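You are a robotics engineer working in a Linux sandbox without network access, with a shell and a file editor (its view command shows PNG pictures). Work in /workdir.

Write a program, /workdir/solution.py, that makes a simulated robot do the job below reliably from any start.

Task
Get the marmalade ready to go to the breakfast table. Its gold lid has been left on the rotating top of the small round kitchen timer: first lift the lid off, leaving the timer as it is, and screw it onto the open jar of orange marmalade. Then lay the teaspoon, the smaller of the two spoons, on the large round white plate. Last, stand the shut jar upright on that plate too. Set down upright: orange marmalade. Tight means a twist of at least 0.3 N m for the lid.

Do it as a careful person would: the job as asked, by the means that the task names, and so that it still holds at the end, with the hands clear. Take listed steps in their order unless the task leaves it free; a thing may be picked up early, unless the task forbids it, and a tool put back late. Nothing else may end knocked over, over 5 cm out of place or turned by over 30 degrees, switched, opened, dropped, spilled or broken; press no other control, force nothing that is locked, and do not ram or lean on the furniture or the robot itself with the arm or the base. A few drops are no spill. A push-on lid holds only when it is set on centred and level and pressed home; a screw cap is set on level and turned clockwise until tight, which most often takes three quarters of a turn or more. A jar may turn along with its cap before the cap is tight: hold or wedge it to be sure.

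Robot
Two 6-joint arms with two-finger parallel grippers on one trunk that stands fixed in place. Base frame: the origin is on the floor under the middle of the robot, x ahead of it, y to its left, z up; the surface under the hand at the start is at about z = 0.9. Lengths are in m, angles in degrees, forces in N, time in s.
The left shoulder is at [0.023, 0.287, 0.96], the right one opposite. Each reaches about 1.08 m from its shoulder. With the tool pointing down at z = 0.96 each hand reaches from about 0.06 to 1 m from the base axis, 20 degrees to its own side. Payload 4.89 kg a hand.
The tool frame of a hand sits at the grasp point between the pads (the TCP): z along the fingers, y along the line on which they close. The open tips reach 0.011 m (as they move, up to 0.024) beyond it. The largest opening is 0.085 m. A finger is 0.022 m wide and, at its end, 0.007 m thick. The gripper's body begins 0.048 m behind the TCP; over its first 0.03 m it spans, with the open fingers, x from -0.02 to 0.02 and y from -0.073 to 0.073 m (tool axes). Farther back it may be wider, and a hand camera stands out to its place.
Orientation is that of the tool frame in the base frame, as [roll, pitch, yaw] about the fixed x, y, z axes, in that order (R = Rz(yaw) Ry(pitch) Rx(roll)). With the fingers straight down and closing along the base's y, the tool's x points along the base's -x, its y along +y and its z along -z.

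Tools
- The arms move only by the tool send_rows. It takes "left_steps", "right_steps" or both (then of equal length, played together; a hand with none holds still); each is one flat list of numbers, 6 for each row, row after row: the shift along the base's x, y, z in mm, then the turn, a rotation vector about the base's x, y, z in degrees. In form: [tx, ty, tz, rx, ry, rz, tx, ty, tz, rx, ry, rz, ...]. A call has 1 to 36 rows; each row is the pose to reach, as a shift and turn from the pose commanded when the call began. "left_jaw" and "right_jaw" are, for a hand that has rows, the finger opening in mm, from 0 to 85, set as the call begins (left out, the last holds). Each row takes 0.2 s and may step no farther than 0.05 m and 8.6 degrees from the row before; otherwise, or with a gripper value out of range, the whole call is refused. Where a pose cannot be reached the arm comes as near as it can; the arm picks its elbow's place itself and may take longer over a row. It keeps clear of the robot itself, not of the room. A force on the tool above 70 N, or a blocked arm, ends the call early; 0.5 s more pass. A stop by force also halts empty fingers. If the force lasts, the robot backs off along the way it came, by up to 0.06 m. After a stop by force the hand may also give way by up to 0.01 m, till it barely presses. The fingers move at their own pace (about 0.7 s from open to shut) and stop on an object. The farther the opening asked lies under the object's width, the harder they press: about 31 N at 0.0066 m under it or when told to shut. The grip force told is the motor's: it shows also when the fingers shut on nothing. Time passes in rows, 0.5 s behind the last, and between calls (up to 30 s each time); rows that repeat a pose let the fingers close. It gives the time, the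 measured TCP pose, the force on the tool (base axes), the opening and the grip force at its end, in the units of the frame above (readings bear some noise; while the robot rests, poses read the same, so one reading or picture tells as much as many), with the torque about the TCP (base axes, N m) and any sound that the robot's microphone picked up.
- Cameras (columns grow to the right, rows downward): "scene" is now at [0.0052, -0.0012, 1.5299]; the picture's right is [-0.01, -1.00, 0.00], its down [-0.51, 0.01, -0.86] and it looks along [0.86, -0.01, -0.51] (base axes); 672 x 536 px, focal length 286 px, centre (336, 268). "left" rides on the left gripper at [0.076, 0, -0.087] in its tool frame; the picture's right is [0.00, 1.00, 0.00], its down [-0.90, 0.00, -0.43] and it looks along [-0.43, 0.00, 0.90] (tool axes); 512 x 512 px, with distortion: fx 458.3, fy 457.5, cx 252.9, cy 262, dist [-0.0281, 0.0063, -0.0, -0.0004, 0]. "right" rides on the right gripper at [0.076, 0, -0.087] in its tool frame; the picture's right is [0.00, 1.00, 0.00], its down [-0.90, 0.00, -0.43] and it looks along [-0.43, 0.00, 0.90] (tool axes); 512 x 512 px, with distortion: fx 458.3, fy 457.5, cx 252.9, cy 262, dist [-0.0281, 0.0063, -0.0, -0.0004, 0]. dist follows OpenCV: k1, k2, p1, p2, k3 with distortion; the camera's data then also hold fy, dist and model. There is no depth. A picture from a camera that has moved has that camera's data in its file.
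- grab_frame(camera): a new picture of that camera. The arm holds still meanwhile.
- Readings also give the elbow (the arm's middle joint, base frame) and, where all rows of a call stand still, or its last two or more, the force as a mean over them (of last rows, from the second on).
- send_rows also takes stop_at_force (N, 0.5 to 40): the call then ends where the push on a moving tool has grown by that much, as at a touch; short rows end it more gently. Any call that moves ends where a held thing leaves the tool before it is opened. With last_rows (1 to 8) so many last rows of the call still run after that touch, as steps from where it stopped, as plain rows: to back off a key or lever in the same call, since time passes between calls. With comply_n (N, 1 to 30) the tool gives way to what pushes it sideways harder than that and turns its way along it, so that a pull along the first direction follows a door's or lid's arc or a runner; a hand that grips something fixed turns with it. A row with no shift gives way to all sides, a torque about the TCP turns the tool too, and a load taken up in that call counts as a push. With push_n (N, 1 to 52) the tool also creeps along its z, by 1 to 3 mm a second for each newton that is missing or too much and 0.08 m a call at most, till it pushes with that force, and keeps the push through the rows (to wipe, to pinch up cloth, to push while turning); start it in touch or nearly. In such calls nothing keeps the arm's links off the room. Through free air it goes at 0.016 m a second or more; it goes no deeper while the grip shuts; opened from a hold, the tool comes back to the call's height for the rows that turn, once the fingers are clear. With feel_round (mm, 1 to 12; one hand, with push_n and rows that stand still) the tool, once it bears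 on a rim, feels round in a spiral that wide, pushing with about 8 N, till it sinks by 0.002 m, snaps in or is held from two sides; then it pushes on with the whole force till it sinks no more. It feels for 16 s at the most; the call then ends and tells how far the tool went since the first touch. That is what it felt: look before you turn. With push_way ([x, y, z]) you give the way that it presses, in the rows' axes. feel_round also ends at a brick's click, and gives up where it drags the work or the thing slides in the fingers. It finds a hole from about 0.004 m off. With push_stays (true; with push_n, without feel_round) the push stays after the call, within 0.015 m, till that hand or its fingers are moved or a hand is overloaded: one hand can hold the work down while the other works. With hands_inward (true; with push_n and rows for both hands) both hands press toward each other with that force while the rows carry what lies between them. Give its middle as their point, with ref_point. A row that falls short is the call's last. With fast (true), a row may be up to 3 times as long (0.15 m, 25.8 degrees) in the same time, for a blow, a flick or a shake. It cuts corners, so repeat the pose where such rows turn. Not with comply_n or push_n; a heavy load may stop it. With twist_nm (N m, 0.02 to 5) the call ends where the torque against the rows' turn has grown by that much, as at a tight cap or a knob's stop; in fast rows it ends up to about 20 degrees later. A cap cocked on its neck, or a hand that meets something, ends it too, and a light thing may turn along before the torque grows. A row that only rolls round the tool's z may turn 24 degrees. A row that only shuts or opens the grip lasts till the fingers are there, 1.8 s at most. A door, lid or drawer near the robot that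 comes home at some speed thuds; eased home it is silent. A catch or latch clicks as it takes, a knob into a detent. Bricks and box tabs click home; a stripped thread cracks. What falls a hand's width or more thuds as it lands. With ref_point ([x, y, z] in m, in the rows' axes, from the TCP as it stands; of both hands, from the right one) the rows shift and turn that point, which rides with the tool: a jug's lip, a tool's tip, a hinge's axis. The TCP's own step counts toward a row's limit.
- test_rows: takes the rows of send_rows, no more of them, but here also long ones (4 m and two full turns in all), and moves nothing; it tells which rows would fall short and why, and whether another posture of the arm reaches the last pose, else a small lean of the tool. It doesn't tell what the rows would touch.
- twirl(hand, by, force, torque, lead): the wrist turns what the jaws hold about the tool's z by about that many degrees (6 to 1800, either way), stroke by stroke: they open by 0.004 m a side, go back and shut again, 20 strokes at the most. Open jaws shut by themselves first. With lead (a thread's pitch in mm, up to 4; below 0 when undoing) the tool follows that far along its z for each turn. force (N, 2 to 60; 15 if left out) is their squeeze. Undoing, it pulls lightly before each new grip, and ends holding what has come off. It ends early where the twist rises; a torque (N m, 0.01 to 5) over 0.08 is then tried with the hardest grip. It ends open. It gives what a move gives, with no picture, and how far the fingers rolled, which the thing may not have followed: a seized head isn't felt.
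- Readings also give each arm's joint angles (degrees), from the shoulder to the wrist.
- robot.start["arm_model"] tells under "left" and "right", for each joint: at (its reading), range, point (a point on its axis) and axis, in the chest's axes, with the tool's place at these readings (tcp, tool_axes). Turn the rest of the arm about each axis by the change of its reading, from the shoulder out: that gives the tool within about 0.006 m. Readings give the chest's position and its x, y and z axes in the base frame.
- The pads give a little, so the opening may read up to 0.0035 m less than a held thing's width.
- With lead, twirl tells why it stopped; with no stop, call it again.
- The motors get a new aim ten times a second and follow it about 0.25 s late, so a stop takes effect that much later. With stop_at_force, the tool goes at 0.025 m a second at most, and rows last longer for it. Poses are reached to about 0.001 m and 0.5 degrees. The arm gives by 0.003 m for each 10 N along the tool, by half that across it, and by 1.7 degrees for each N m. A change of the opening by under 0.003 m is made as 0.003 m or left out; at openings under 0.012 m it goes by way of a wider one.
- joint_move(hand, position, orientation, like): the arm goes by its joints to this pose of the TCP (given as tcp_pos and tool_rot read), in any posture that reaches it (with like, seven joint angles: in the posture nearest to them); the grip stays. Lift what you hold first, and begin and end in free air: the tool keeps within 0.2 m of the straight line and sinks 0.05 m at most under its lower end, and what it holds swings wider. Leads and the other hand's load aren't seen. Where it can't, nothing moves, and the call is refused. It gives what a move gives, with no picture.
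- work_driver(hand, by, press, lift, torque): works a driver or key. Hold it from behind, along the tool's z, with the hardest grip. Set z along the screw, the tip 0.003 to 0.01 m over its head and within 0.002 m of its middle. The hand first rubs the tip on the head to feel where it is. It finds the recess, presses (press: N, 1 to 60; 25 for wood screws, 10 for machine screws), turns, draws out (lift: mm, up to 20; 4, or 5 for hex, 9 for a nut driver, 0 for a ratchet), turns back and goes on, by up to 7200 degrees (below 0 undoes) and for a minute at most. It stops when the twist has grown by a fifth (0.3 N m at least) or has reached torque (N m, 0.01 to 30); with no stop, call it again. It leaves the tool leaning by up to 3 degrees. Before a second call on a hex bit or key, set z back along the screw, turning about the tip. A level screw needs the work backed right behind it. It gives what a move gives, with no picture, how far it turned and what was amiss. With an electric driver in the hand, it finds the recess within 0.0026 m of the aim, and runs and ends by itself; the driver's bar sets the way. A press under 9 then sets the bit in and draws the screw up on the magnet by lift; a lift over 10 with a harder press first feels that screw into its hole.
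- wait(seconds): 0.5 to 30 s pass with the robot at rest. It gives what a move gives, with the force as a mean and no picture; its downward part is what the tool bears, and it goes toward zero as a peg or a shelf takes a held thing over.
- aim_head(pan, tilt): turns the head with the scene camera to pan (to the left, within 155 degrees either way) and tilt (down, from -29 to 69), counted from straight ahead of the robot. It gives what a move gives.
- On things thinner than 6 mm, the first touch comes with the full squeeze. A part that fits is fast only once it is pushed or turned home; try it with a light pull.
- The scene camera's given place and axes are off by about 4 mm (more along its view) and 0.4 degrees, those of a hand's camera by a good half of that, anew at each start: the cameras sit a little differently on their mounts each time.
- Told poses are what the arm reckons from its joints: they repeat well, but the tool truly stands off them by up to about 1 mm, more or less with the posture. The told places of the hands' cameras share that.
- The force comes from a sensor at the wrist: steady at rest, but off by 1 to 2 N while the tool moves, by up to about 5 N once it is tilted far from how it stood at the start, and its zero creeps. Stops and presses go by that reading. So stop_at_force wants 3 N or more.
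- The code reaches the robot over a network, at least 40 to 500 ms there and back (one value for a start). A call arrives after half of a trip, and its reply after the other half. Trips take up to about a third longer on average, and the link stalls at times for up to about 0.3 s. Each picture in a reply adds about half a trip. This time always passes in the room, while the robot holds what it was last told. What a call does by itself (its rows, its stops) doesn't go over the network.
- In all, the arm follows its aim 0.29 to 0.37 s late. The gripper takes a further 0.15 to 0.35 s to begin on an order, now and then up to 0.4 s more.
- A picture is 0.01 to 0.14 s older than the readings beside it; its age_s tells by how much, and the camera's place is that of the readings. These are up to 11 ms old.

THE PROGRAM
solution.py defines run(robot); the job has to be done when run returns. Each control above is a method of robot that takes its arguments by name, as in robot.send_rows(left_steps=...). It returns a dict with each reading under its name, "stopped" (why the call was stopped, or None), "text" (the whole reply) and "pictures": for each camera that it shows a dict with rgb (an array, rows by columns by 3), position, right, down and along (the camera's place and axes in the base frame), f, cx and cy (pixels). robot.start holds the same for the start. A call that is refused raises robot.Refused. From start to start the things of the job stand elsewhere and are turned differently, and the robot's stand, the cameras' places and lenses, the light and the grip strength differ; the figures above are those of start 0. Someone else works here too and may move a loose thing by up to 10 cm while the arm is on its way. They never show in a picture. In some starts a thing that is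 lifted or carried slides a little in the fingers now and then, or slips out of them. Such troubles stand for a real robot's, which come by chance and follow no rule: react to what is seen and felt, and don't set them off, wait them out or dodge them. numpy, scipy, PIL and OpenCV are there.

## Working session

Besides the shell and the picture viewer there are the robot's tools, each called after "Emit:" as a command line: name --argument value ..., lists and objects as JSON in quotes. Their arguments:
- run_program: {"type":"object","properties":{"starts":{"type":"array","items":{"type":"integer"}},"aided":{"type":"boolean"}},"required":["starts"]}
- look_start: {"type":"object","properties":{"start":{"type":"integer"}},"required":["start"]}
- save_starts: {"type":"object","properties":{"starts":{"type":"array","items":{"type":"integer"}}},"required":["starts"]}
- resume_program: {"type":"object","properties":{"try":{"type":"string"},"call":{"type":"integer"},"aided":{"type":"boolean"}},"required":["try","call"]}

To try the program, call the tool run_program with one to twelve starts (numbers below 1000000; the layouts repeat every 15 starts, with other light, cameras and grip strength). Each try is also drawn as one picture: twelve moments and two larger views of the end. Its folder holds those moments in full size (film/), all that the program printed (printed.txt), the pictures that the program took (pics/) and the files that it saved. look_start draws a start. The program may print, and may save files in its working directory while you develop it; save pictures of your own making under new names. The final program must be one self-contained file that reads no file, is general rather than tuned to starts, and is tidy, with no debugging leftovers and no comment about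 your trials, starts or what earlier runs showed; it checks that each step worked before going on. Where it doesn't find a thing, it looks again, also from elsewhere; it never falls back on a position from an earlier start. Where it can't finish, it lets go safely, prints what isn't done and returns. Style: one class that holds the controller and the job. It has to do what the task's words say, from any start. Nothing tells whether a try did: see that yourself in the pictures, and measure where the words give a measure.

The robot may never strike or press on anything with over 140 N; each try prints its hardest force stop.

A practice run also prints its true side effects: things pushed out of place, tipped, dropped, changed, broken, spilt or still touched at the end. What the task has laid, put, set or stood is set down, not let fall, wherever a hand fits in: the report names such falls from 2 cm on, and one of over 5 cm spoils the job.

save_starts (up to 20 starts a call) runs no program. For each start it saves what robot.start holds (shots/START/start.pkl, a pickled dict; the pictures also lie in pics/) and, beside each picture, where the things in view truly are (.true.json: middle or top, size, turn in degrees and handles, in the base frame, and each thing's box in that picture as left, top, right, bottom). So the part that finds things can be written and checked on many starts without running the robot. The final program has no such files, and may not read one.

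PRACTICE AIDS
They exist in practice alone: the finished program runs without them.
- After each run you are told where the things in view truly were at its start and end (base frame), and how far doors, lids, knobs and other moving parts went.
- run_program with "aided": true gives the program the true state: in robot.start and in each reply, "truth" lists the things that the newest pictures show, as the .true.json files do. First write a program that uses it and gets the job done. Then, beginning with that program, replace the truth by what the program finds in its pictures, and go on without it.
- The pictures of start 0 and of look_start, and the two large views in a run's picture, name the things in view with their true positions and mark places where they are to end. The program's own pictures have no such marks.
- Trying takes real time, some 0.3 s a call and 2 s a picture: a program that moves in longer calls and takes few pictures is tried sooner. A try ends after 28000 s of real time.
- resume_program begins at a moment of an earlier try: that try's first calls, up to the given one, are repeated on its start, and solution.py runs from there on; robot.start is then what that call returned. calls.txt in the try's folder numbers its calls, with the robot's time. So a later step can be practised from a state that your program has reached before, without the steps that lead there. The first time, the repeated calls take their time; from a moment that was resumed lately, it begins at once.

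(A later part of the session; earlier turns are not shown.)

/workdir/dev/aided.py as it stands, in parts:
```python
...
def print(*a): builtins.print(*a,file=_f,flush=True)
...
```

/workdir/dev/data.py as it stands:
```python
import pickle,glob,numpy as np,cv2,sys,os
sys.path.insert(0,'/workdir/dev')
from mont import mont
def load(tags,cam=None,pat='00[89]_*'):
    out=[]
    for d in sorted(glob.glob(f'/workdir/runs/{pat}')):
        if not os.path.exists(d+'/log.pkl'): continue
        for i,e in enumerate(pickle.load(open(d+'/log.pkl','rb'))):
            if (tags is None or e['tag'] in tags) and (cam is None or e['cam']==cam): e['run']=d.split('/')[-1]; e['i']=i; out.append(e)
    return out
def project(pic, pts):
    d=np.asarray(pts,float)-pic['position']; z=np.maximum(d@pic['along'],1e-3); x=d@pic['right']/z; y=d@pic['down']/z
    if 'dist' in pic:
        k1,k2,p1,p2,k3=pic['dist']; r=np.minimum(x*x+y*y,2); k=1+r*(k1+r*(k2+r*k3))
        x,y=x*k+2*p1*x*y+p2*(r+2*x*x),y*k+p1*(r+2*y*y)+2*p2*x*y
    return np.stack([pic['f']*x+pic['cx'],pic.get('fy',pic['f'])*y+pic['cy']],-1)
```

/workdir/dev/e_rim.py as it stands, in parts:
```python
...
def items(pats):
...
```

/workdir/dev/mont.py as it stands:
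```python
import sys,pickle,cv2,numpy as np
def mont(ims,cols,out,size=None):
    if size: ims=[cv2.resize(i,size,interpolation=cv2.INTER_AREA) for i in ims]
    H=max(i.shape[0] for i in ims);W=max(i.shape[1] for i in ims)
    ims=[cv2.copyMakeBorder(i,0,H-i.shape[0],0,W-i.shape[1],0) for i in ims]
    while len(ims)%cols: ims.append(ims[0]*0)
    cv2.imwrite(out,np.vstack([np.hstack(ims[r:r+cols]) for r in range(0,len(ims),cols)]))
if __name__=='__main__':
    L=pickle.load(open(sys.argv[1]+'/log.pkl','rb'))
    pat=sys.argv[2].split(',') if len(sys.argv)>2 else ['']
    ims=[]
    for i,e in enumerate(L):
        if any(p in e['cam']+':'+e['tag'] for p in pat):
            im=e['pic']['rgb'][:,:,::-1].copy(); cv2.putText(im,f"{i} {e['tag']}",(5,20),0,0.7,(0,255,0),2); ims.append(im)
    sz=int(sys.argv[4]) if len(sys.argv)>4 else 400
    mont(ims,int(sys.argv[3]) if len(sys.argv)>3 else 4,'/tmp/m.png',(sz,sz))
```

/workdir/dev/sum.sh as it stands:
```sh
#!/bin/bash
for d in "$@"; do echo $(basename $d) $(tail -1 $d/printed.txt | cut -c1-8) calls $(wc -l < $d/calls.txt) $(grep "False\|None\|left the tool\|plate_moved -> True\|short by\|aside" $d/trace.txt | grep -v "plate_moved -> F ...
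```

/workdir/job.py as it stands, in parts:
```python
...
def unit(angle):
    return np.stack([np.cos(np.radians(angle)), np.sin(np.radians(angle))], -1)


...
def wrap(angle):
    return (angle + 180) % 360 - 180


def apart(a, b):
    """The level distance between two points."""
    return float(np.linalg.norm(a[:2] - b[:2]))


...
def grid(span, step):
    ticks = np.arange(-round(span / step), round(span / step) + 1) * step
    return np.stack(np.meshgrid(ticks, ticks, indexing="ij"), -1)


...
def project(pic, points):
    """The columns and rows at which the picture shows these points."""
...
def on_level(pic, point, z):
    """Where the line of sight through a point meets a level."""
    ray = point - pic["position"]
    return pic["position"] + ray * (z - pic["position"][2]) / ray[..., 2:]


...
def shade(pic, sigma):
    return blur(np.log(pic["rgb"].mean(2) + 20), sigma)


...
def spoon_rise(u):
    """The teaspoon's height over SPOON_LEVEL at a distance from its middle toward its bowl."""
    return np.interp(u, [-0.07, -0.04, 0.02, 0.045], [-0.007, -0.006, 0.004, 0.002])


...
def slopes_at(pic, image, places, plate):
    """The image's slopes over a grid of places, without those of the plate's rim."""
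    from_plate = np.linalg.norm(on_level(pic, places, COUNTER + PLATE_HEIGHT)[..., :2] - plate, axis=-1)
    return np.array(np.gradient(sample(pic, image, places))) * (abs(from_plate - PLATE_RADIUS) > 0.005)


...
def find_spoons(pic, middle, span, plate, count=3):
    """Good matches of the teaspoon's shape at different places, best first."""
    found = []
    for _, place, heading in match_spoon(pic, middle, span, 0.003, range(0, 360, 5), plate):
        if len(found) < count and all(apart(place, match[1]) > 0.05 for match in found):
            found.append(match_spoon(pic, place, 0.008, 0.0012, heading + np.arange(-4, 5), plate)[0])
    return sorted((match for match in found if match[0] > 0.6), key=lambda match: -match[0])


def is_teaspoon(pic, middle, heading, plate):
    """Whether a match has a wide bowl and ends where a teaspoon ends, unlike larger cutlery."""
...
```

Emit:
run_program --starts '[157,180,181,182,183,184,185,186,187,188,189,190]' --aided true

```text
start 157: the program ran to its end; ended at 344 s after 161 calls; force stops 0; side effects: none; picture: runs/037_start157/film.png
truly, at the start (base frame, m): orange marmalade jar middle [0.471, 0.079, 0.951], turned 73.0 degrees; teaspoon middle [0.481, -0.085, 0.907], turned 40.0 degrees; dinner plate middle [0.717, -0.017, 0.912], turned 87.0 degrees; kitchen timer middle [0.609, 0.324, 0.917], turned 60.0 degrees; lid middle [0.609, 0.324, 0.964], turned 60.0 degrees; dial middle [0.609, 0.324, 0.948], turned to 0.0 degrees (shut 0.0, open 355.0); cereal bowl middle [0.815, 0.315, 0.934], turned -90.0 degrees; mug middle [0.74, -0.27, 0.947], turned -125.0 degrees; spoon middle [0.755, 0.435, 0.909], turned -16.0 degrees
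truly, at the end (base frame, m): orange marmalade jar middle [0.732, 0.003, 0.958], turned 72.0 degrees; teaspoon middle [0.692, -0.054, 0.913], turned -39.0 degrees; dinner plate middle [0.717, -0.017, 0.912], turned 87.0 degrees; kitchen timer middle [0.609, 0.324, 0.917], turned 60.0 degrees; tumbler middle [0.6, -0.47, 0.946], turned -90.0 degrees; dial middle [0.609, 0.324, 0.948], turned to 0.0 degrees (shut 0.0, open 355.0); dish brush middle [0.73, -0.5, 0.92], turned -82.0 degrees; spoon middle [0.755, 0.435, 0.909], turned -16.0 degrees; milk pan middle [0.76, 0.72, 0.949], turned 90.0 degrees; mug middle [0.74, -0.27, 0.947], turned -125.0 degrees
truly, parts that move: dial turns from 0 (shut) to 355 (open) degrees: 0 at the start, 0 to 0 on the way, 0 at the end; cutlery drawer slides from 0 (shut) to 400 (open) mm: 0 at the start, 0 to 0 on the way, 0 at the end; utensil drawer slides from 0 (shut) to 400 (open) mm: 0 at the start, 0 to 0 on the way, 0 at the end; kettle lid turns from 0 (shut) to 82 (open) degrees: -0 at the start, -0 to -0 on the way, -0 at the end; kettle switch turns from 0 (shut) to 14 (open) degrees: 0 at the start, 0 to 0 on the way, 0 at the end
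Done: the jar is shut tight and stands on the plate beside the teaspoon.

start 180: the program ran to its end; ended at 431 s after 173 calls; force stops 0; side effects: none; picture: runs/037_start180/film.png
truly, at the start (base frame, m): orange marmalade jar middle [0.6, -0.013, 0.951], turned 6.0 degrees; teaspoon middle [0.561, -0.205, 0.907], turned -109.0 degrees; dinner plate middle [0.85, -0.04, 0.912], turned -90.0 degrees; kitchen timer middle [0.619, 0.137, 0.917], turned -70.0 degrees; lid middle [0.619, 0.137, 0.964], turned -70.0 degrees; dial middle [0.619, 0.137, 0.948], turned to 0.0 degrees (shut 0.0, open 355.0)
truly, at the end (base frame, m): orange marmalade jar middle [0.867, -0.02, 0.958], turned 6.0 degrees; teaspoon middle [0.818, -0.072, 0.914], turned -46.0 degrees; dinner plate middle [0.85, -0.04, 0.912], turned -90.0 degrees; kitchen timer middle [0.619, 0.137, 0.917], turned -70.0 degrees; tumbler middle [0.7, -0.57, 0.946], turned -90.0 degrees; dial middle [0.619, 0.137, 0.948], turned to 0.0 degrees (shut 0.0, open 355.0)
truly, parts that move: dial turns from 0 (shut) to 355 (open) degrees: 0 at the start, 0 to 0 on the way, 0 at the end; cutlery drawer slides from 0 (shut) to 400 (open) mm: 0 at the start, 0 to 0 on the way, 0 at the end; utensil drawer slides from 0 (shut) to 400 (open) mm: 0 at the start, 0 to 0 on the way, 0 at the end; kettle lid turns from 0 (shut) to 82 (open) degrees: -0 at the start, -0 to -0 on the way, -0 at the end; kettle switch turns from 0 (shut) to 14 (open) degrees: 0 at the start, 0 to 0 on the way, 0 at the end; food cupboard door turns from 0 (shut) to 100 (open) degrees: 0 at the start, 0 to 0 on the way, 0 at the end
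Done: the jar is shut tight and stands on the plate beside the teaspoon.

start 181: the program ran to its end; ended at 360 s after 171 calls; force stops 0; side effects: none; picture: runs/037_start181/film.png
truly, at the start (base frame, m): orange marmalade jar middle [0.596, 0.056, 0.951], turned -51.0 degrees; teaspoon middle [0.609, -0.226, 0.907], turned -115.0 degrees; dinner plate middle [0.807, 0.04, 0.912], turned 90.0 degrees; kitchen timer middle [0.659, 0.302, 0.917], turned -100.0 degrees; lid middle [0.659, 0.302, 0.964], turned -100.0 degrees; dial middle [0.659, 0.302, 0.948], turned to 0.0 degrees (shut 0.0, open 355.0)
truly, at the end (base frame, m): orange marmalade jar middle [0.829, 0.057, 0.958], turned -51.0 degrees; teaspoon middle [0.78, 0.006, 0.913], turned -42.0 degrees; dinner plate middle [0.807, 0.04, 0.912], turned 90.0 degrees; kitchen timer middle [0.659, 0.302, 0.917], turned -100.0 degrees; tumbler middle [0.65, -0.47, 0.946], turned -90.0 degrees; dial middle [0.659, 0.302, 0.948], turned to 0.0 degrees (shut 0.0, open 355.0); dish brush middle [0.78, -0.5, 0.92], turned -82.0 degrees
truly, parts that move: dial turns from 0 (shut) to 355 (open) degrees: 0 at the start, 0 to 0 on the way, 0 at the end; cutlery drawer slides from 0 (shut) to 400 (open) mm: 0 at the start, 0 to 0 on the way, 0 at the end; kettle switch turns from 0 (shut) to 14 (open) degrees: 0 at the start, 0 to 0 on the way, 0 at the end; utensil drawer slides from 0 (shut) to 400 (open) mm: 0 at the start, 0 to 0 on the way, 0 at the end; kettle lid turns from 0 (shut) to 82 (open) degrees: -0 at the start, -0 to -0 on the way, -0 at the end; food cupboard door turns from 0 (shut) to 100 (open) degrees: 0 at the start, 0 to 0 on the way, 0 at the end
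Done: the jar is shut tight and stands on the plate beside the teaspoon.

start 182: the program ran to its end; ended at 657 s after 272 calls; force stops 0; side effects: teaspoon was let fall 3 cm into its place; picture: runs/037_start182/film.png
truly, at the start (base frame, m): orange marmalade jar middle [0.576, -0.028, 0.951], turned -76.0 degrees; teaspoon middle [0.632, -0.275, 0.907], turned -179.0 degrees; dinner plate middle [0.85, 0.01, 0.912], turned -90.0 degrees; kitchen timer middle [0.709, 0.227, 0.917], turned 62.0 degrees; lid middle [0.709, 0.227, 0.964], turned 62.0 degrees; dial middle [0.709, 0.227, 0.948], turned to 0.0 degrees (shut 0.0, open 355.0); cereal bowl middle [0.915, 0.265, 0.934], turned -90.0 degrees; spoon middle [0.855, 0.385, 0.909], turned -16.0 degrees; cutlery drawer middle [0.709, 0.2, 0.754], slid to 0.0 (shut 0.0, open 0.4)
truly, at the end (base frame, m): orange marmalade jar middle [0.577, -0.028, 0.951], turned -76.0 degrees; teaspoon middle [0.781, -0.114, 0.907], turned 156.0 degrees; dinner plate middle [0.85, 0.01, 0.912], turned -90.0 degrees; kitchen timer middle [0.709, 0.227, 0.917], turned 62.0 degrees; tumbler middle [0.7, -0.52, 0.946], turned -90.0 degrees; dial middle [0.709, 0.227, 0.948], turned to 0.0 degrees (shut 0.0, open 355.0)
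truly, parts that move: dial turns from 0 (shut) to 355 (open) degrees: 0 at the start, 0 to 0 on the way, 0 at the end; cutlery drawer slides from 0 (shut) to 400 (open) mm: 0 at the start, 0 to 0 on the way, 0 at the end; utensil drawer slides from 0 (shut) to 400 (open) mm: 0 at the start, 0 to 0 on the way, 0 at the end; kettle lid turns from 0 (shut) to 82 (open) degrees: -0 at the start, -0 to -0 on the way, -0 at the end; kettle switch turns from 0 (shut) to 14 (open) degrees: 0 at the start, 0 to 0 on the way, 0 at the end; food cupboard door turns from 0 (shut) to 100 (open) degrees: 0 at the start, 0 to 0 on the way, 0 at the end
Not done: the teaspoon is not on the plate; the jar is not standing on the plate beside the teaspoon (the teaspoon could not be laid down).

start 183: the program ran to its end; ended at 382 s after 162 calls; force stops 0; side effects: none; picture: runs/037_start183/film.png
truly, at the start (base frame, m): orange marmalade jar middle [0.555, -0.029, 0.951], turned 153.0 degrees; teaspoon middle [0.597, -0.22, 0.907], turned 46.0 degrees; dinner plate middle [0.8, 0.01, 0.912], turned -90.0 degrees; kitchen timer middle [0.54, 0.231, 0.917], turned -23.0 degrees; lid middle [0.54, 0.231, 0.964], turned -23.0 degrees; dial middle [0.54, 0.231, 0.948], turned to 0.0 degrees (shut 0.0, open 355.0); tumbler middle [0.65, -0.52, 0.946], turned -90.0 degrees; mug middle [0.79, -0.32, 0.947], turned -125.0 degrees; cereal bowl middle [0.865, 0.265, 0.934], turned -90.0 degrees; spoon middle [0.805, 0.385, 0.909], turned -16.0 degrees
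truly, at the end (base frame, m): orange marmalade jar middle [0.816, 0.03, 0.958], turned 153.0 degrees; teaspoon middle [0.774, -0.027, 0.913], turned -40.0 degrees; dinner plate middle [0.8, 0.01, 0.912], turned -90.0 degrees; kitchen timer middle [0.54, 0.231, 0.917], turned -23.0 degrees; tumbler middle [0.65, -0.52, 0.946], turned -90.0 degrees; dial middle [0.54, 0.231, 0.948], turned to -0.0 degrees (shut 0.0, open 355.0); dish brush middle [0.78, -0.55, 0.92], turned -82.0 degrees
truly, parts that move: dial turns from 0 (shut) to 355 (open) degrees: 0 at the start, 0 to 0 on the way, -0 at the end; cutlery drawer slides from 0 (shut) to 400 (open) mm: 0 at the start, 0 to 0 on the way, 0 at the end; kettle switch turns from 0 (shut) to 14 (open) degrees: 0 at the start, 0 to 0 on the way, 0 at the end; utensil drawer slides from 0 (shut) to 400 (open) mm: 0 at the start, 0 to 0 on the way, 0 at the end; kettle lid turns from 0 (shut) to 82 (open) degrees: -0 at the start, -0 to -0 on the way, -0 at the end; food cupboard door turns from 0 (shut) to 100 (open) degrees: 0 at the start, 0 to 0 on the way, 0 at the end
Done: the jar is shut tight and stands on the plate beside the teaspoon.

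start 184: the program ran to its end; ended at 450 s after 209 calls; force stops 0; side effects: none; picture: runs/037_start184/film.png
truly, at the start (base frame, m): orange marmalade jar middle [0.594, -0.023, 0.951], turned 14.0 degrees; teaspoon middle [0.57, -0.265, 0.907], turned 134.0 degrees; dinner plate middle [0.85, -0.04, 0.912], turned -90.0 degrees; kitchen timer middle [0.675, 0.235, 0.917], turned 143.0 degrees; lid middle [0.675, 0.235, 0.964], turned 143.0 degrees; dial middle [0.675, 0.235, 0.948], turned to 0.0 degrees (shut 0.0, open 355.0); mug middle [0.84, -0.37, 0.947], turned -125.0 degrees
truly, at the end (base frame, m): orange marmalade jar middle [0.87, -0.02, 0.958], turned 13.0 degrees; teaspoon middle [0.821, -0.072, 0.913], turned 140.0 degrees; dinner plate middle [0.85, -0.04, 0.912], turned -90.0 degrees; kitchen timer middle [0.676, 0.235, 0.917], turned 143.0 degrees; tumbler middle [0.7, -0.57, 0.946], turned -90.0 degrees; dial middle [0.676, 0.235, 0.948], turned to 0.0 degrees (shut 0.0, open 355.0)
truly, parts that move: dial turns from 0 (shut) to 355 (open) degrees: 0 at the start, 0 to 0 on the way, 0 at the end; cutlery drawer slides from 0 (shut) to 400 (open) mm: 0 at the start, 0 to 0 on the way, 0 at the end; utensil drawer slides from 0 (shut) to 400 (open) mm: 0 at the start, 0 to 0 on the way, 0 at the end; kettle lid turns from 0 (shut) to 82 (open) degrees: -0 at the start, -0 to -0 on the way, -0 at the end; kettle switch turns from 0 (shut) to 14 (open) degrees: 0 at the start, 0 to 0 on the way, 0 at the end; food cupboard door turns from 0 (shut) to 100 (open) degrees: 0 at the start, 0 to 0 on the way, 0 at the end
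Done: the jar is shut tight and stands on the plate beside the teaspoon.

start 185: the program ran to its end; ended at 535 s after 231 calls; force stops 0; side effects: none; picture: runs/037_start185/film.png
truly, at the start (base frame, m): orange marmalade jar middle [0.484, -0.084, 0.951], turned -122.0 degrees; teaspoon middle [0.566, -0.103, 0.907], turned -90.0 degrees; dinner plate middle [0.75, -0.04, 0.912], turned -90.0 degrees; kitchen timer middle [0.493, 0.117, 0.917], turned -146.0 degrees; lid middle [0.493, 0.117, 0.964], turned -146.0 degrees; dial middle [0.493, 0.117, 0.948], turned to 0.0 degrees (shut 0.0, open 355.0); cereal bowl middle [0.815, 0.215, 0.934], turned -90.0 degrees; mug middle [0.74, -0.37, 0.947], turned -125.0 degrees; spoon middle [0.755, 0.335, 0.909], turned -16.0 degrees; tumbler middle [0.6, -0.57, 0.946], turned -90.0 degrees; cutlery drawer middle [0.609, 0.15, 0.754], slid to 0.0 (shut 0.0, open 0.4)
truly, at the end (base frame, m): orange marmalade jar middle [0.771, -0.021, 0.958], turned -122.0 degrees; teaspoon middle [0.728, -0.074, 0.913], turned -43.0 degrees; dinner plate middle [0.75, -0.04, 0.912], turned -90.0 degrees; kitchen timer middle [0.493, 0.117, 0.917], turned -146.0 degrees; tumbler middle [0.6, -0.57, 0.946], turned -90.0 degrees; mug middle [0.74, -0.37, 0.947], turned -125.0 degrees; milk pan middle [0.76, 0.62, 0.949], turned 90.0 degrees; dish brush middle [0.73, -0.6, 0.92], turned -82.0 degrees; dial middle [0.493, 0.117, 0.948], turned to 0.0 degrees (shut 0.0, open 355.0)
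truly, parts that move: dial turns from 0 (shut) to 355 (open) degrees: 0 at the start, 0 to 0 on the way, 0 at the end; cutlery drawer slides from 0 (shut) to 400 (open) mm: 0 at the start, 0 to 0 on the way, 0 at the end; utensil drawer slides from 0 (shut) to 400 (open) mm: 0 at the start, 0 to 0 on the way, 0 at the end; kettle lid turns from 0 (shut) to 82 (open) degrees: -0 at the start, -0 to -0 on the way, -0 at the end; kettle switch turns from 0 (shut) to 14 (open) degrees: 0 at the start, 0 to 0 on the way, 0 at the end
Done: the jar is shut tight and stands on the plate beside the teaspoon.

start 186: the program ran to its end; ended at 407 s after 163 calls; force stops 0; side effects: none; picture: runs/037_start186/film.png
truly, at the start (base frame, m): orange marmalade jar middle [0.572, 0.012, 0.951], turned -131.0 degrees; teaspoon middle [0.646, -0.27, 0.907], turned 118.0 degrees; dinner plate middle [0.85, 0.01, 0.912], turned -90.0 degrees; kitchen timer middle [0.719, 0.273, 0.917], turned -65.0 degrees; lid middle [0.719, 0.273, 0.964], turned -65.0 degrees; dial middle [0.719, 0.273, 0.948], turned to 0.0 degrees (shut 0.0, open 355.0); mug middle [0.84, -0.32, 0.947], turned -125.0 degrees; tumbler middle [0.7, -0.52, 0.946], turned -90.0 degrees
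truly, at the end (base frame, m): orange marmalade jar middle [0.869, 0.033, 0.958], turned -131.0 degrees; teaspoon middle [0.827, -0.024, 0.914], turned 144.0 degrees; dinner plate middle [0.85, 0.01, 0.912], turned -90.0 degrees; kitchen timer middle [0.719, 0.273, 0.917], turned -64.0 degrees; tumbler middle [0.7, -0.52, 0.946], turned -90.0 degrees; dial middle [0.719, 0.273, 0.948], turned to 0.0 degrees (shut 0.0, open 355.0)
truly, parts that move: dial turns from 0 (shut) to 355 (open) degrees: 0 at the start, 0 to 0 on the way, 0 at the end; cutlery drawer slides from 0 (shut) to 400 (open) mm: 0 at the start, 0 to 0 on the way, 0 at the end; utensil drawer slides from 0 (shut) to 400 (open) mm: 0 at the start, 0 to 0 on the way, 0 at the end; kettle lid turns from 0 (shut) to 82 (open) degrees: -0 at the start, -0 to -0 on the way, -0 at the end; kettle switch turns from 0 (shut) to 14 (open) degrees: 0 at the start, 0 to 0 on the way, 0 at the end; food cupboard door turns from 0 (shut) to 100 (open) degrees: 0 at the start, 0 to 0 on the way, 0 at the end
Done: the jar is shut tight and stands on the plate beside the teaspoon.

start 187: the program ran to its end; ended at 400 s after 161 calls; force stops 0; side effects: none; picture: runs/037_start187/film.png
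truly, at the start (base frame, m): orange marmalade jar middle [0.471, 0.079, 0.951], turned 73.0 degrees; teaspoon middle [0.481, -0.085, 0.907], turned 40.0 degrees; dinner plate middle [0.717, -0.017, 0.912], turned 87.0 degrees; kitchen timer middle [0.609, 0.324, 0.917], turned 60.0 degrees; mug middle [0.74, -0.27, 0.947], turned -125.0 degrees; tumbler middle [0.6, -0.47, 0.946], turned -90.0 degrees; lid middle [0.609, 0.324, 0.964], turned 60.0 degrees; kettle switch middle [0.903, -0.226, 0.938], turned to 0.0 degrees (shut 0.0, open 14.0); dial middle [0.609, 0.324, 0.948], turned to 0.0 degrees (shut 0.0, open 355.0); mug middle [0.9, -0.368, 0.947], turned -90.0 degrees; dish brush middle [0.73, -0.5, 0.92], turned -82.0 degrees; kettle lid middle [1.001, -0.174, 1.115], turned to -0.0 degrees (shut 0.0, open 82.0); kettle middle [1.0, -0.202, 1.014], turned -90.0 degrees; dish cloth middle [0.885, -0.485, 0.903], its own corners [[0.804, -0.414, 0.901], [0.803, -0.421, 0.903], [0.808, -0.419, 0.904], [0.811, -0.416, 0.906]], 27% lying open
truly, at the end (base frame, m): orange marmalade jar middle [0.737, 0.003, 0.958], turned 73.0 degrees; teaspoon middle [0.692, -0.052, 0.913], turned -39.0 degrees; dinner plate middle [0.717, -0.017, 0.912], turned 87.0 degrees; kitchen timer middle [0.61, 0.324, 0.917], turned 61.0 degrees; tumbler middle [0.6, -0.47, 0.946], turned -90.0 degrees; dial middle [0.61, 0.324, 0.948], turned to 0.0 degrees (shut 0.0, open 355.0); dish brush middle [0.73, -0.5, 0.92], turned -82.0 degrees; spoon middle [0.755, 0.435, 0.909], turned -16.0 degrees; mug middle [0.74, -0.27, 0.947], turned -125.0 degrees; milk pan middle [0.76, 0.72, 0.949], turned 90.0 degrees
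truly, parts that move: kettle switch turns from 0 (shut) to 14 (open) degrees: 0 at the start, 0 to 0 on the way, 0 at the end; dial turns from 0 (shut) to 355 (open) degrees: 0 at the start, 0 to 0 on the way, 0 at the end; kettle lid turns from 0 (shut) to 82 (open) degrees: -0 at the start, -0 to -0 on the way, -0 at the end; cutlery drawer slides from 0 (shut) to 400 (open) mm: 0 at the start, 0 to 0 on the way, 0 at the end; utensil drawer slides from 0 (shut) to 400 (open) mm: 0 at the start, 0 to 0 on the way, 0 at the end
Done: the jar is shut tight and stands on the plate beside the teaspoon.

start 188: the program ran to its end; ended at 367 s after 161 calls; force stops 0; side effects: none; picture: runs/037_start188/film.png
truly, at the start (base frame, m): orange marmalade jar middle [0.585, 0.029, 0.951], turned -118.0 degrees; teaspoon middle [0.697, -0.206, 0.907], turned 119.0 degrees; dinner plate middle [0.85, 0.06, 0.912], turned -90.0 degrees; kitchen timer middle [0.756, 0.274, 0.917], turned 95.0 degrees; lid middle [0.756, 0.274, 0.964], turned 95.0 degrees; dial middle [0.756, 0.274, 0.948], turned to 0.0 degrees (shut 0.0, open 355.0)
truly, at the end (base frame, m): orange marmalade jar middle [0.866, 0.085, 0.958], turned -118.0 degrees; teaspoon middle [0.827, 0.024, 0.915], turned 139.0 degrees; dinner plate middle [0.85, 0.06, 0.912], turned -90.0 degrees; kitchen timer middle [0.755, 0.274, 0.917], turned 95.0 degrees; tumbler middle [0.7, -0.47, 0.946], turned -90.0 degrees; dial middle [0.755, 0.274, 0.948], turned to 0.2 degrees (shut 0.0, open 355.0)
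truly, parts that move: dial turns from 0 (shut) to 355 (open) degrees: 0 at the start, 0 to 0.2 on the way, 0.2 at the end; cutlery drawer slides from 0 (shut) to 400 (open) mm: 0 at the start, 0 to 0 on the way, 0 at the end; kettle switch turns from 0 (shut) to 14 (open) degrees: 0 at the start, 0 to 0 on the way, 0 at the end; utensil drawer slides from 0 (shut) to 400 (open) mm: 0 at the start, 0 to 0 on the way, 0 at the end; kettle lid turns from 0 (shut) to 82 (open) degrees: -0 at the start, -0 to -0 on the way, -0 at the end
Done: the jar is shut tight and stands on the plate beside the teaspoon.

start 189: the program ran to its end; ended at 398 s after 163 calls; force stops 0; side effects: none; picture: runs/037_start189/film.png
truly, at the start (base frame, m): orange marmalade jar middle [0.545, 0.013, 0.951], turned -72.0 degrees; teaspoon middle [0.538, -0.17, 0.907], turned -80.0 degrees; dinner plate middle [0.788, -0.048, 0.912], turned 5.0 degrees; kitchen timer middle [0.68, 0.225, 0.917], turned 75.0 degrees; lid middle [0.68, 0.225, 0.964], turned 75.0 degrees; dial middle [0.68, 0.225, 0.948], turned to 0.0 degrees (shut 0.0, open 355.0); mug middle [0.79, -0.32, 0.947], turned -125.0 degrees; tumbler middle [0.65, -0.52, 0.946], turned -90.0 degrees; cereal bowl middle [0.865, 0.265, 0.934], turned -90.0 degrees
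truly, at the end (base frame, m): orange marmalade jar middle [0.81, -0.03, 0.958], turned -72.0 degrees; teaspoon middle [0.76, -0.08, 0.913], turned -44.0 degrees; dinner plate middle [0.788, -0.048, 0.912], turned 5.0 degrees; kitchen timer middle [0.68, 0.225, 0.917], turned 75.0 degrees; tumbler middle [0.65, -0.52, 0.946], turned -90.0 degrees; dial middle [0.68, 0.225, 0.948], turned to 0.0 degrees (shut 0.0, open 355.0); dish brush middle [0.78, -0.55, 0.92], turned -82.0 degrees
truly, parts that move: dial turns from 0 (shut) to 355 (open) degrees: 0 at the start, 0 to 0 on the way, 0 at the end; cutlery drawer slides from 0 (shut) to 400 (open) mm: 0 at the start, 0 to 0 on the way, 0 at the end; utensil drawer slides from 0 (shut) to 400 (open) mm: 0 at the start, 0 to 0 on the way, 0 at the end; kettle lid turns from 0 (shut) to 82 (open) degrees: -0 at the start, -0 to -0 on the way, -0 at the end; kettle switch turns from 0 (shut) to 14 (open) degrees: 0 at the start, 0 to 0 on the way, 0 at the end; food cupboard door turns from 0 (shut) to 100 (open) degrees: 0 at the start, 0 to 0 on the way, 0 at the end
Done: the jar is shut tight and stands on the plate beside the teaspoon.

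start 190: the program ran to its end; ended at 404 s after 177 calls; force stops 0; side effects: none; picture: runs/037_start190/film.png
truly, at the start (base frame, m): orange marmalade jar middle [0.499, 0.128, 0.951], turned 5.0 degrees; teaspoon middle [0.45, -0.196, 0.907], turned -69.0 degrees; dinner plate middle [0.75, 0.06, 0.912], turned -90.0 degrees; kitchen timer middle [0.44, 0.299, 0.917], turned -82.0 degrees; lid middle [0.44, 0.299, 0.964], turned -82.0 degrees; dial middle [0.44, 0.299, 0.948], turned to 0.0 degrees (shut 0.0, open 355.0); mug middle [0.74, -0.27, 0.947], turned -125.0 degrees; cereal bowl middle [0.815, 0.315, 0.934], turned -90.0 degrees; spoon middle [0.755, 0.435, 0.909], turned -16.0 degrees; tumbler middle [0.6, -0.47, 0.946], turned -90.0 degrees; kettle switch middle [0.903, -0.226, 0.938], turned to 0.0 degrees (shut 0.0, open 14.0); cutlery drawer middle [0.609, 0.25, 0.754], slid to 0.0 (shut 0.0, open 0.4)
truly, at the end (base frame, m): orange marmalade jar middle [0.773, 0.077, 0.958], turned 5.0 degrees; teaspoon middle [0.725, 0.021, 0.913], turned -38.0 degrees; dinner plate middle [0.75, 0.06, 0.912], turned -90.0 degrees; kitchen timer middle [0.44, 0.299, 0.917], turned -82.0 degrees; dial middle [0.44, 0.299, 0.948], turned to 0.0 degrees (shut 0.0, open 355.0); tumbler middle [0.6, -0.47, 0.946], turned -90.0 degrees; dish brush middle [0.73, -0.5, 0.92], turned -82.0 degrees; spoon middle [0.755, 0.435, 0.909], turned -16.0 degrees; mug middle [0.74, -0.27, 0.947], turned -125.0 degrees; milk pan middle [0.76, 0.72, 0.949], turned 90.0 degrees
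truly, parts that move: dial turns from 0 (shut) to 355 (open) degrees: 0 at the start, 0 to 0 on the way, 0 at the end; kettle switch turns from 0 (shut) to 14 (open) degrees: 0 at the start, 0 to 0 on the way, 0 at the end; cutlery drawer slides from 0 (shut) to 400 (open) mm: 0 at the start, 0 to 0 on the way, 0 at the end; utensil drawer slides from 0 (shut) to 400 (open) mm: 0 at the start, 0 to 0 on the way, 0 at the end; kettle lid turns from 0 (shut) to 82 (open) degrees: -0 at the start, -0 to -0 on the way, -0 at the end; food cupboard door turns from 0 (shut) to 100 (open) degrees: 0 at the start, 0 to 0 on the way, 0 at the end
Done: the jar is shut tight and stands on the plate beside the teaspoon.
```

```bash
cd /workdir && dev/sum.sh runs/037_* | cut -c1-330; grep -vE "spot_plate|plate_moved -> False|find_spoons" runs/037_start182/trace.txt | sed -n '/tighten_lid/,$p' | cut -c1-210 | head -90
```

```text
037_start157 Done: th calls 161 spoon_step#105 jar_slid#137 jar_step#143
037_start180 Done: th calls 173 spot_spoon#90 spot_spoon#92 spot_spoon#94 spot_spoon#96 spot_spoon#98 spoon_step#115 jar_slid#147 jar_step#153 SHORTx
037_start181 Done: th calls 171 spot_spoon#90 spot_spoon#92 spot_spoon#94 spot_spoon#96 spoon_step#115 jar_slid#147 jar_step#153
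037_start182 Not done calls 272 SLIPx set_on_plate#100 spoon_step#100 SLIPx set_on_plate#120 spoon_step#120 spot_spoon#130 spot_spoon#134 pick_spoon#143 spoon_step#143 spot_spoon#155 pick_spoon#155 spoon_step#155 spot_spoon#162 pick_spoon#173 spoon_step#173 spot_spoon#183 pick_spoon#194 spoon_step#194 spot_spoon#204 spot_spoon#2
037_start183 Done: th calls 162 spoon_step#106 jar_slid#138 jar_step#144
037_start184 Done: th calls 209 pick_spoon#97 spoon_step#97 spot_spoon#108 spoon_step#128 SLIPx lift_jar#158 carry_jar#158 jar_step#158 jar_slid#183 jar_step#189 SHORTx
037_start185 Done: th calls 231 spot_spoon#91 spot_spoon#95 move_jar_aside#118 pick_spoon#118 spoon_step#118 pick_spoon#132 spoon_step#132 pick_spoon#150 spoon_step#150 spoon_step#175 jar_slid#207 jar_step#213
037_start186 Done: th calls 163 spoon_step#105 jar_slid#137 jar_step#143 SHORTx
037_start187 Done: th calls 161 spoon_step#105 jar_slid#137 jar_step#143
037_start188 Done: th calls 161 spoon_step#105 jar_slid#137 jar_step#143
037_start189 Done: th calls 163 spoon_step#105 jar_slid#137 jar_step#143 SHORTx
037_start190 Done: th calls 177 pick_spoon#97 spoon_step#97 spoon_step#121 jar_slid#153 jar_step#159
#76 pic18 tighten_lid -> True
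    #78 t156.4 right {'right_jaw': 85} tcp [0.5763, -0.0291, 0.9384] w 0.0851 F [4.2, 0.4, -1.2] Mz 0.58  
#90 pic23 spot_spoon -> [0.6303, -0.2773, 182.0]
#92 pic24 spot_spoon -> [0.6303, -0.2773, 183.0]
    #95 t209.9 right {'stop_at_force': 4} tcp [0.639, -0.2766, 0.9233] w 0.03 F [0.2, -0.7, 2.8] Mz 0.0 STOP stopped in row 9 (right hand): TOUCH 
    #98 t213.4 right {'right_jaw': 0} tcp [0.6391, -0.2766, 0.9243] w 0.0067 F [0.8, -0.4, 1.4] Mz -0.01  
#98 pic25 pick_spoon -> True
      truth teaspoon [0.631, -0.276, 0.949] yaw -178.0 tilt 2
      truth teaspoon [0.717, -0.188, 0.907] yaw 163.0 tilt 18
    #100 t220.7 right {'stop_at_force': 6} tcp [0.7109, -0.1805, 0.9658] w 0.0 F [-0.1, -0.8, 0.9] Mz -0.01 STOP stopped in row 25 (right hand): the held thing left the tool 
#100 pic25 set_on_plate -> False
#100 pic25 spoon_step -> False
    #101 t222.3 right {'right_jaw': 30} tcp [0.7108, -0.1805, 0.9657] w 0.03 F [-0.2, -0.7, 1.2] Mz 0.0  
#110 pic29 spot_spoon -> [0.7164, -0.1902, 163.0]
#112 pic30 spot_spoon -> [0.7127, -0.1879, 162.0]
    #115 t258.5 right {'stop_at_force': 4} tcp [0.72, -0.1899, 0.9231] w 0.03 F [-0.1, -0.1, 1.5] Mz 0.0 STOP stopped in row 9 (right hand): TOUCH 
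    #118 t261.9 right {'right_jaw': 0} tcp [0.7203, -0.1901, 0.9241] w 0.0067 F [0.1, -0.3, 0.6] Mz 0.0  
#118 pic31 pick_spoon -> True
      truth teaspoon [0.717, -0.189, 0.949] yaw 164.0 tilt 16
      truth teaspoon [0.781, -0.114, 0.907] yaw 156.0 tilt 5
    #120 t268.8 right {'stop_at_force': 6} tcp [0.7808, -0.0954, 0.9658] w 0.0 F [0.0, -0.9, 0.5] Mz 0.0 STOP stopped in row 23 (right hand): the held thing left the tool 
#120 pic31 set_on_plate -> False
#120 pic31 spoon_step -> False
    #121 t270.4 right {'right_jaw': 30} tcp [0.7809, -0.0953, 0.9656] w 0.03 F [-0.1, -1.0, 0.7] Mz 0.0  
#130 pic35 spot_spoon -> None
#134 pic37 spot_spoon -> None
#136 pic38 spot_spoon -> [0.87, -0.1284, 195.0]
#138 pic39 spot_spoon -> [0.8706, -0.1283, 195.0]
    #140 t323.3 right {'stop_at_force': 4} tcp [0.8781, -0.1259, 0.9492] w 0.0168 F [-0.7, -0.3, 1.4] Mz 0.02 STOP stopped in row 25 (right hand): TOUCH 
    #143 t326.6 right {'right_jaw': 0} tcp [0.8781, -0.1258, 0.9503] w 0.0 F [0.2, -0.2, -0.1] Mz 0.01  
#143 pic40 pick_spoon -> False
#143 pic40 spoon_step -> False
    #144 t328.0 right {'right_jaw': 17} tcp [0.8781, -0.1258, 0.9503] w 0.0168 F [0.1, -0.1, 0.3] Mz 0.0  
#153 pic44 spot_spoon -> [0.8723, -0.1274, 196.0]
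#155 pic45 spot_spoon -> None
#155 pic45 pick_spoon -> False
#155 pic45 spoon_step -> False
#162 pic49 spot_spoon -> None
#166 pic51 spot_spoon -> [0.7778, -0.1135, 157.0]
#168 pic52 spot_spoon -> [0.7789, -0.1158, 159.0]
    #170 t399.9 right {'stop_at_force': 4} tcp [0.7864, -0.118, 0.9486] w 0.0168 F [0.1, 0.1, 2.1] Mz 0.02 STOP stopped in row 25 (right hand): TOUCH 
    #173 t403.1 right {'right_jaw': 0} tcp [0.7866, -0.119, 0.9496] w 0.0 F [0.5, 0.3, 0.9] Mz 0.0  
#173 pic53 pick_spoon -> False
#173 pic53 spoon_step -> False
    #174 t404.5 right {'right_jaw': 17} tcp [0.7866, -0.1189, 0.9496] w 0.0168 F [0.3, -0.1, 0.6] Mz 0.0  
#183 pic57 spot_spoon -> None
#187 pic59 spot_spoon -> [0.7773, -0.1131, 157.0]
#189 pic60 spot_spoon -> [0.7757, -0.1123, 157.0]
    #191 t453.7 right {'stop_at_force': 4} tcp [0.7666, -0.1091, 0.9488] w 0.0176 F [0.6, -0.2, 1.5] Mz 0.0 STOP stopped in row 25 (right hand): TOUCH 
    #194 t457.0 right {'right_jaw': 0} tcp [0.7666, -0.1092, 0.9498] w 0.0 F [0.7, 0.2, 0.1] Mz 0.0  
#194 pic61 pick_spoon -> False
#194 pic61 spoon_step -> False
    #195 t458.4 right {'right_jaw': 18} tcp [0.7666, -0.1092, 0.9498] w 0.0179 F [0.5, 0.0, 0.3] Mz 0.0  
#204 pic65 spot_spoon -> None
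#208 pic67 spot_spoon -> None
#210 pic68 spot_spoon -> [0.8732, -0.1281, 196.0]
#212 pic69 spot_spoon -> None
#212 pic69 pick_spoon -> False
#212 pic69 spoon_step -> False
#219 pic73 spot_spoon -> [0.7798, -0.1145, 158.0]
#221 pic74 spot_spoon -> None
#225 pic76 spot_spoon -> [0.7784, -0.1137, 157.0]
#227 pic77 spot_spoon -> [0.7761, -0.1148, 158.0]
    #229 t550.4 right {'stop_at_force': 4} tcp [0.7672, -0.1109, 0.9486] w 0.0176 F [0.1, -0.5, 2.0] Mz 0.0 STOP stopped in row 25 (right hand): TOUCH 
    #232 t553.6 right {'right_jaw': 0} tcp [0.7675, -0.1111, 0.9496] w 0.0 F [-0.1, -0.8, 0.7] Mz -0.01  
#232 pic78 pick_spoon -> False
#232 pic78 spoon_step -> False
    #233 t555.0 right {'right_jaw': 18} tcp [0.7675, -0.1111, 0.9495] w 0.0179 F [-0.1, -0.7, 0.6] Mz 0.0  
#242 pic82 spot_spoon -> None
#246 pic84 spot_spoon -> None
#248 pic85 spot_spoon -> None
#250 pic86 spot_spoon -> None
#252 pic87 spot_spoon -> None
#254 pic88 spot_spoon -> [0.779, -0.1121, 157.0]
#256 pic89 spot_spoon -> [0.7765, -0.1135, 158.0]
#258 pic90 spot_spoon -> None
#258 pic90 pick_spoon -> False
#258 pic90 spoon_step -> False
#265 pic94 spot_spoon -> None
#269 pic96 spot_spoon -> [0.7778, -0.1135, 158.0]
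#271 pic97 spot_spoon -> None
#271 pic97 pick_spoon -> False
#271 pic97 spoon_step -> False
```

```bash
cd /workdir && cat > dev/showlog.py <<'EOF'
import sys,pickle,cv2,numpy as np
L=pickle.load(open(sys.argv[1]+'/log.pkl','rb')); T=[]
for i in map(int,sys.argv[2:]):
    im=cv2.resize(L[i]['pic']['rgb'],(420,420)).copy(); cv2.putText(im,str(i),(5,20),0,0.7,(255,255,0),2); T.append(im)
while len(T)%3: T.append(0*T[0])
cv2.imwrite('dev/rim.png',np.vstack([np.hstack(T[k:k+3]) for k in range(0,len(T),3)])[...,::-1])
EOF
python3 dev/showlog.py runs/037_start182 35 38 39 40 52 53; grep -vE "spot_plate|plate_moved -> False|find_spoons" runs/037_start185/trace.txt | sed -n '/tighten_lid/,/set_on_plate/p' | cut -c1-210 | head -60
```

```text
#77 pic18 tighten_lid -> True
    #79 t164.6 right {'right_jaw': 85} tcp [0.4838, -0.0847, 0.9388] w 0.0852 F [-2.4, -0.2, -1.0] Mz -0.38  
#91 pic23 spot_spoon -> None
#93 pic24 spot_spoon -> [0.8754, 0.5813, 97.0]
#95 pic25 spot_spoon -> None
#97 pic26 spot_spoon -> [0.5668, -0.0996, 270.0]
#99 pic27 spot_spoon -> [0.568, -0.1038, 270.0]
#102 pic28 fit_jar -> ([0.4841, -0.0844, 1.0054],[0.0211, -0.0316, 0.9993],1.5809836)
#108 pic31 fit_jar -> ([0.4841, -0.0842, 1.0061],[0.0218, -0.033, 0.9992],1.4855038)
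0.72 #108 pic31 find_jar -> ([0.4834, -0.0837, 1.0065],[0.0, 0.0, 1.0])
0.65 #110 pic32 still_there -> True
    #112 t253.0 left {'left_jaw': 61} tcp [0.4814, -0.0794, 0.9695] w 0.0703 F [-2.4, 0.6, 2.5] Mz 0.01  
#112 pic32 pick_jar -> True
      truth orange marmalade jar [0.485, -0.084, 0.963] yaw -122.0 tilt 0
      truth lid [0.485, -0.084, 1.011] yaw -52.0 tilt 0
#113 pic32 lift_jar -> True
      truth orange marmalade jar [0.487, 0.014, 0.963] yaw -122.0 tilt 0
      truth lid [0.487, 0.014, 1.011] yaw -52.0 tilt 0
      truth orange marmalade jar [0.487, 0.014, 0.952] yaw -122.0 tilt 0
      truth lid [0.487, 0.014, 1.0] yaw -52.0 tilt 0
    #115 t262.7 left {'stop_at_force': 7} tcp [0.4836, 0.0179, 0.9695] w 0.0703 F [-2.2, 1.9, -2.1] Mz 0.03 STOP stopped in row 9 (left hand): TOUCH 
    #116 t264.3 left {'left_jaw': 85} tcp [0.4836, 0.0178, 0.9696] w 0.0852 F [-1.8, 1.3, 1.9] Mz 0.03  
#118 pic32 move_jar_aside -> None
#118 pic32 pick_spoon -> False
#118 pic32 spoon_step -> False
#125 pic36 spot_spoon -> [0.568, -0.1038, 270.0]
#127 pic37 spot_spoon -> [0.5661, -0.0984, 272.0]
      truth teaspoon [0.599, -0.017, 0.907] yaw -86.0 tilt 13
    #130 t302.5 right {'stop_at_force': 4} tcp [0.5657, -0.0907, 0.9232] w 0.0295 F [0.1, 0.2, 0.8] Mz 0.02 STOP stopped in row 9 (right hand): TOUCH 
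#132 pic38 pick_spoon -> False
#132 pic38 spoon_step -> False
#141 pic42 spot_spoon -> [0.6005, -0.0149, 273.0]
#143 pic43 spot_spoon -> [0.601, -0.0134, 274.0]
#145 pic44 spot_spoon -> [0.5985, -0.0185, 275.0]
    #147 t343.9 right {'stop_at_force': 4} tcp [0.5979, -0.0105, 0.9426] w 0.0173 F [-0.2, -0.1, 1.8] Mz -0.01 STOP stopped in row 26 (right hand): TOUCH 
    #150 t347.4 right {'right_jaw': 0} tcp [0.5978, -0.0105, 0.9434] w 0.0 F [-0.4, 0.3, 0.2] Mz 0.0  
#150 pic45 pick_spoon -> False
#150 pic45 spoon_step -> False
    #151 t348.9 right {'right_jaw': 17} tcp [0.5978, -0.0105, 0.9434] w 0.0168 F [0.0, 0.1, 0.1] Mz -0.01  
#160 pic49 spot_spoon -> [0.6001, -0.0121, 274.0]
#162 pic50 spot_spoon -> [0.5988, -0.0105, 276.0]
    #165 t386.2 right {'stop_at_force': 4} tcp [0.5978, -0.0025, 0.9238] w 0.0168 F [-0.9, -0.1, 0.7] Mz 0.01 STOP stopped in row 9 (right hand): TOUCH 
    #168 t389.9 right {'right_jaw': 0} tcp [0.598, -0.0025, 0.925] w 0.0076 F [-0.3, -0.4, -0.1] Mz 0.01  
#168 pic51 pick_spoon -> True
      truth teaspoon [0.596, -0.017, 0.909] yaw -87.0 tilt 13
      truth teaspoon [0.596, -0.017, 0.948] yaw -87.0 tilt 13
      truth teaspoon [0.728, -0.075, 0.948] yaw -43.0 tilt 13
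      truth teaspoon [0.728, -0.075, 0.913] yaw -43.0 tilt 13
    #173 t405.7 right {'stop_at_force': 3} tcp [0.717, -0.065, 0.9311] w 0.0072 F [-0.6, 0.4, 0.4] Mz 0.02 STOP stopped in row 20 (right hand): TOUCH 
    #175 t407.6 right {'right_jaw': 17} tcp [0.717, -0.065, 0.9311] w 0.0168 F [-0.1, 0.2, 0.0] Mz 0.0  
#175 pic53 set_on_plate -> True
```

View /workdir/dev/rim.png

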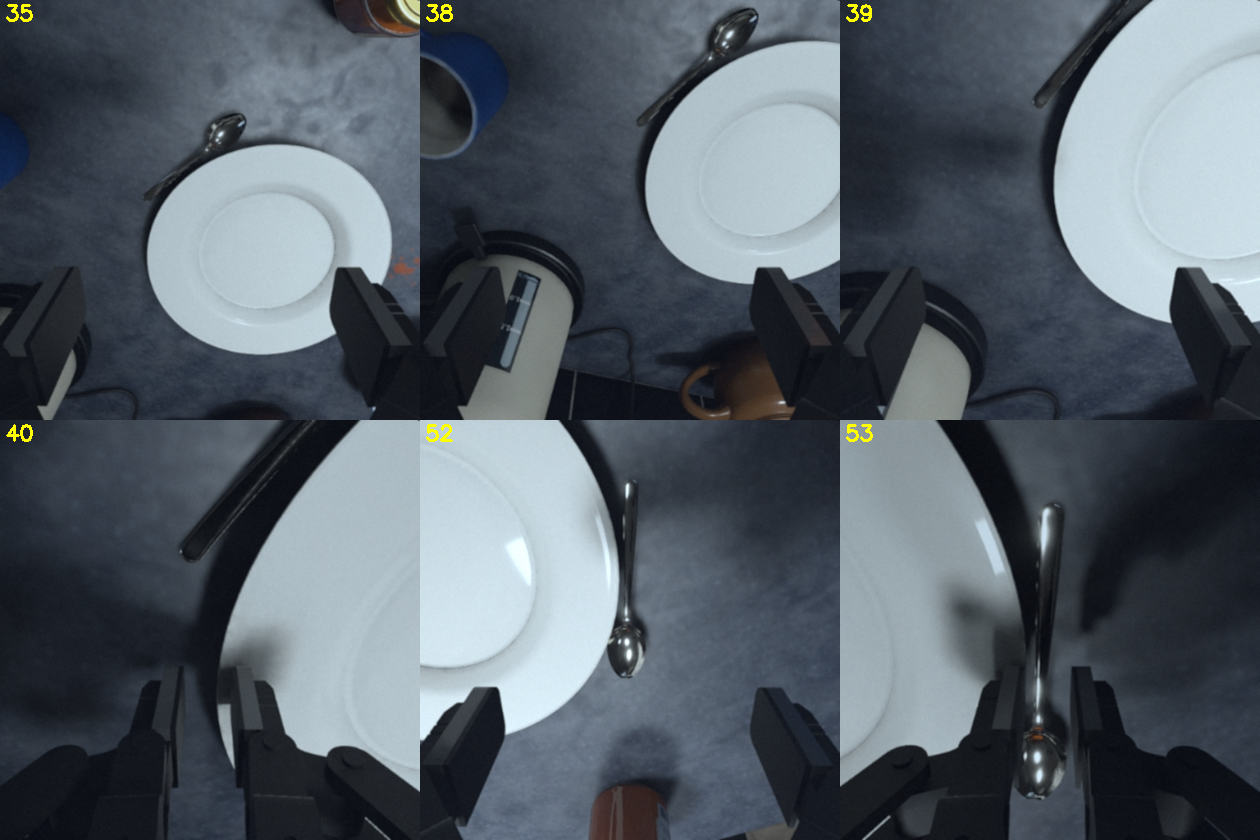

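```bash
cd /workdir && cp job.py dev/job_v8.py && sed -e 's/match\[0\] > 0.6)/match[0] > 0.25)/' job.py > dev/job_b.py && cat > dev/e_rim5.py <<'EOF'
import sys,glob,pickle,time; sys.path.insert(0,'/workdir'); sys.path.insert(0,'/workdir/dev')
import numpy as np, cv2
cv2.setNumThreads(1)
import job_b as B
from e_rim import items
from multiprocessing import Pool
def one(it):
    d,i,p,c,yaw,tilt,pl,vis=it
    pl=pl+np.random.default_rng(i).normal(0,0.0015,2)
    tr=B.on_level(p,c,B.SPOON_LEVEL)[:2]
    ax=np.array([p['right'],p['down'],p['along']]); ray=ax.T@np.array([0,-0.13,1]); mid=B.on_level(p,p['position']+ray,0.9)[:2]
    o=[]
    for s,xy,h in B.find_spoons(p,mid,0.14,pl,5):
        dist=B.apart(xy,tr); lab=1 if dist<0.015 and abs(B.wrap(h-yaw))<25 else (0 if dist>0.06 else -1)
        offsets = B.grid(0.095, 0.0006)[:,95:-95]; u=offsets[...,0]
        places = np.dstack([xy + offsets @ B.unit(np.array([h,h+90])), B.SPOON_LEVEL + B.spoon_rise(u)])
        rgb=cv2.remap(p['rgb'],B.project(p,places),None,cv2.INTER_LINEAR)
        o.append(dict(lab=lab,s=s,xy=xy,h=h,ok=B.is_teaspoon(p,xy,h,pl),rgb=rgb,sl=np.float16(B.slopes_at(p,B.shade(p,0.7),places,pl))))
    gap=min(abs(B.apart(c[:2]+s*B.unit(yaw),pl)-0.134) for s in np.linspace(-.07,.07,15))
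    return dict(d=d,i=i,gap=gap,z=c[2],vis=vis and abs(tr-mid).max()<0.14,c=o,pl=pl,mid=mid)
if __name__=='__main__':
    I=list(items(['01[345]_*','029_*','03[4567]_*'])); print(len(I),flush=True)
    with Pool(2) as P: R=P.map(one,I,8)
    pickle.dump(R,open('/tmp/rim5.pkl','wb'))
EOF
time python3 dev/e_rim5.py; ls dev/*.pkl dev/survey* 2>/dev/null; sed -n 1,30p dev/data.py
```

```text
798
Still running in the background as job /tmp/bash_jobs.1000/21147ac4298e (pid 9194).
```

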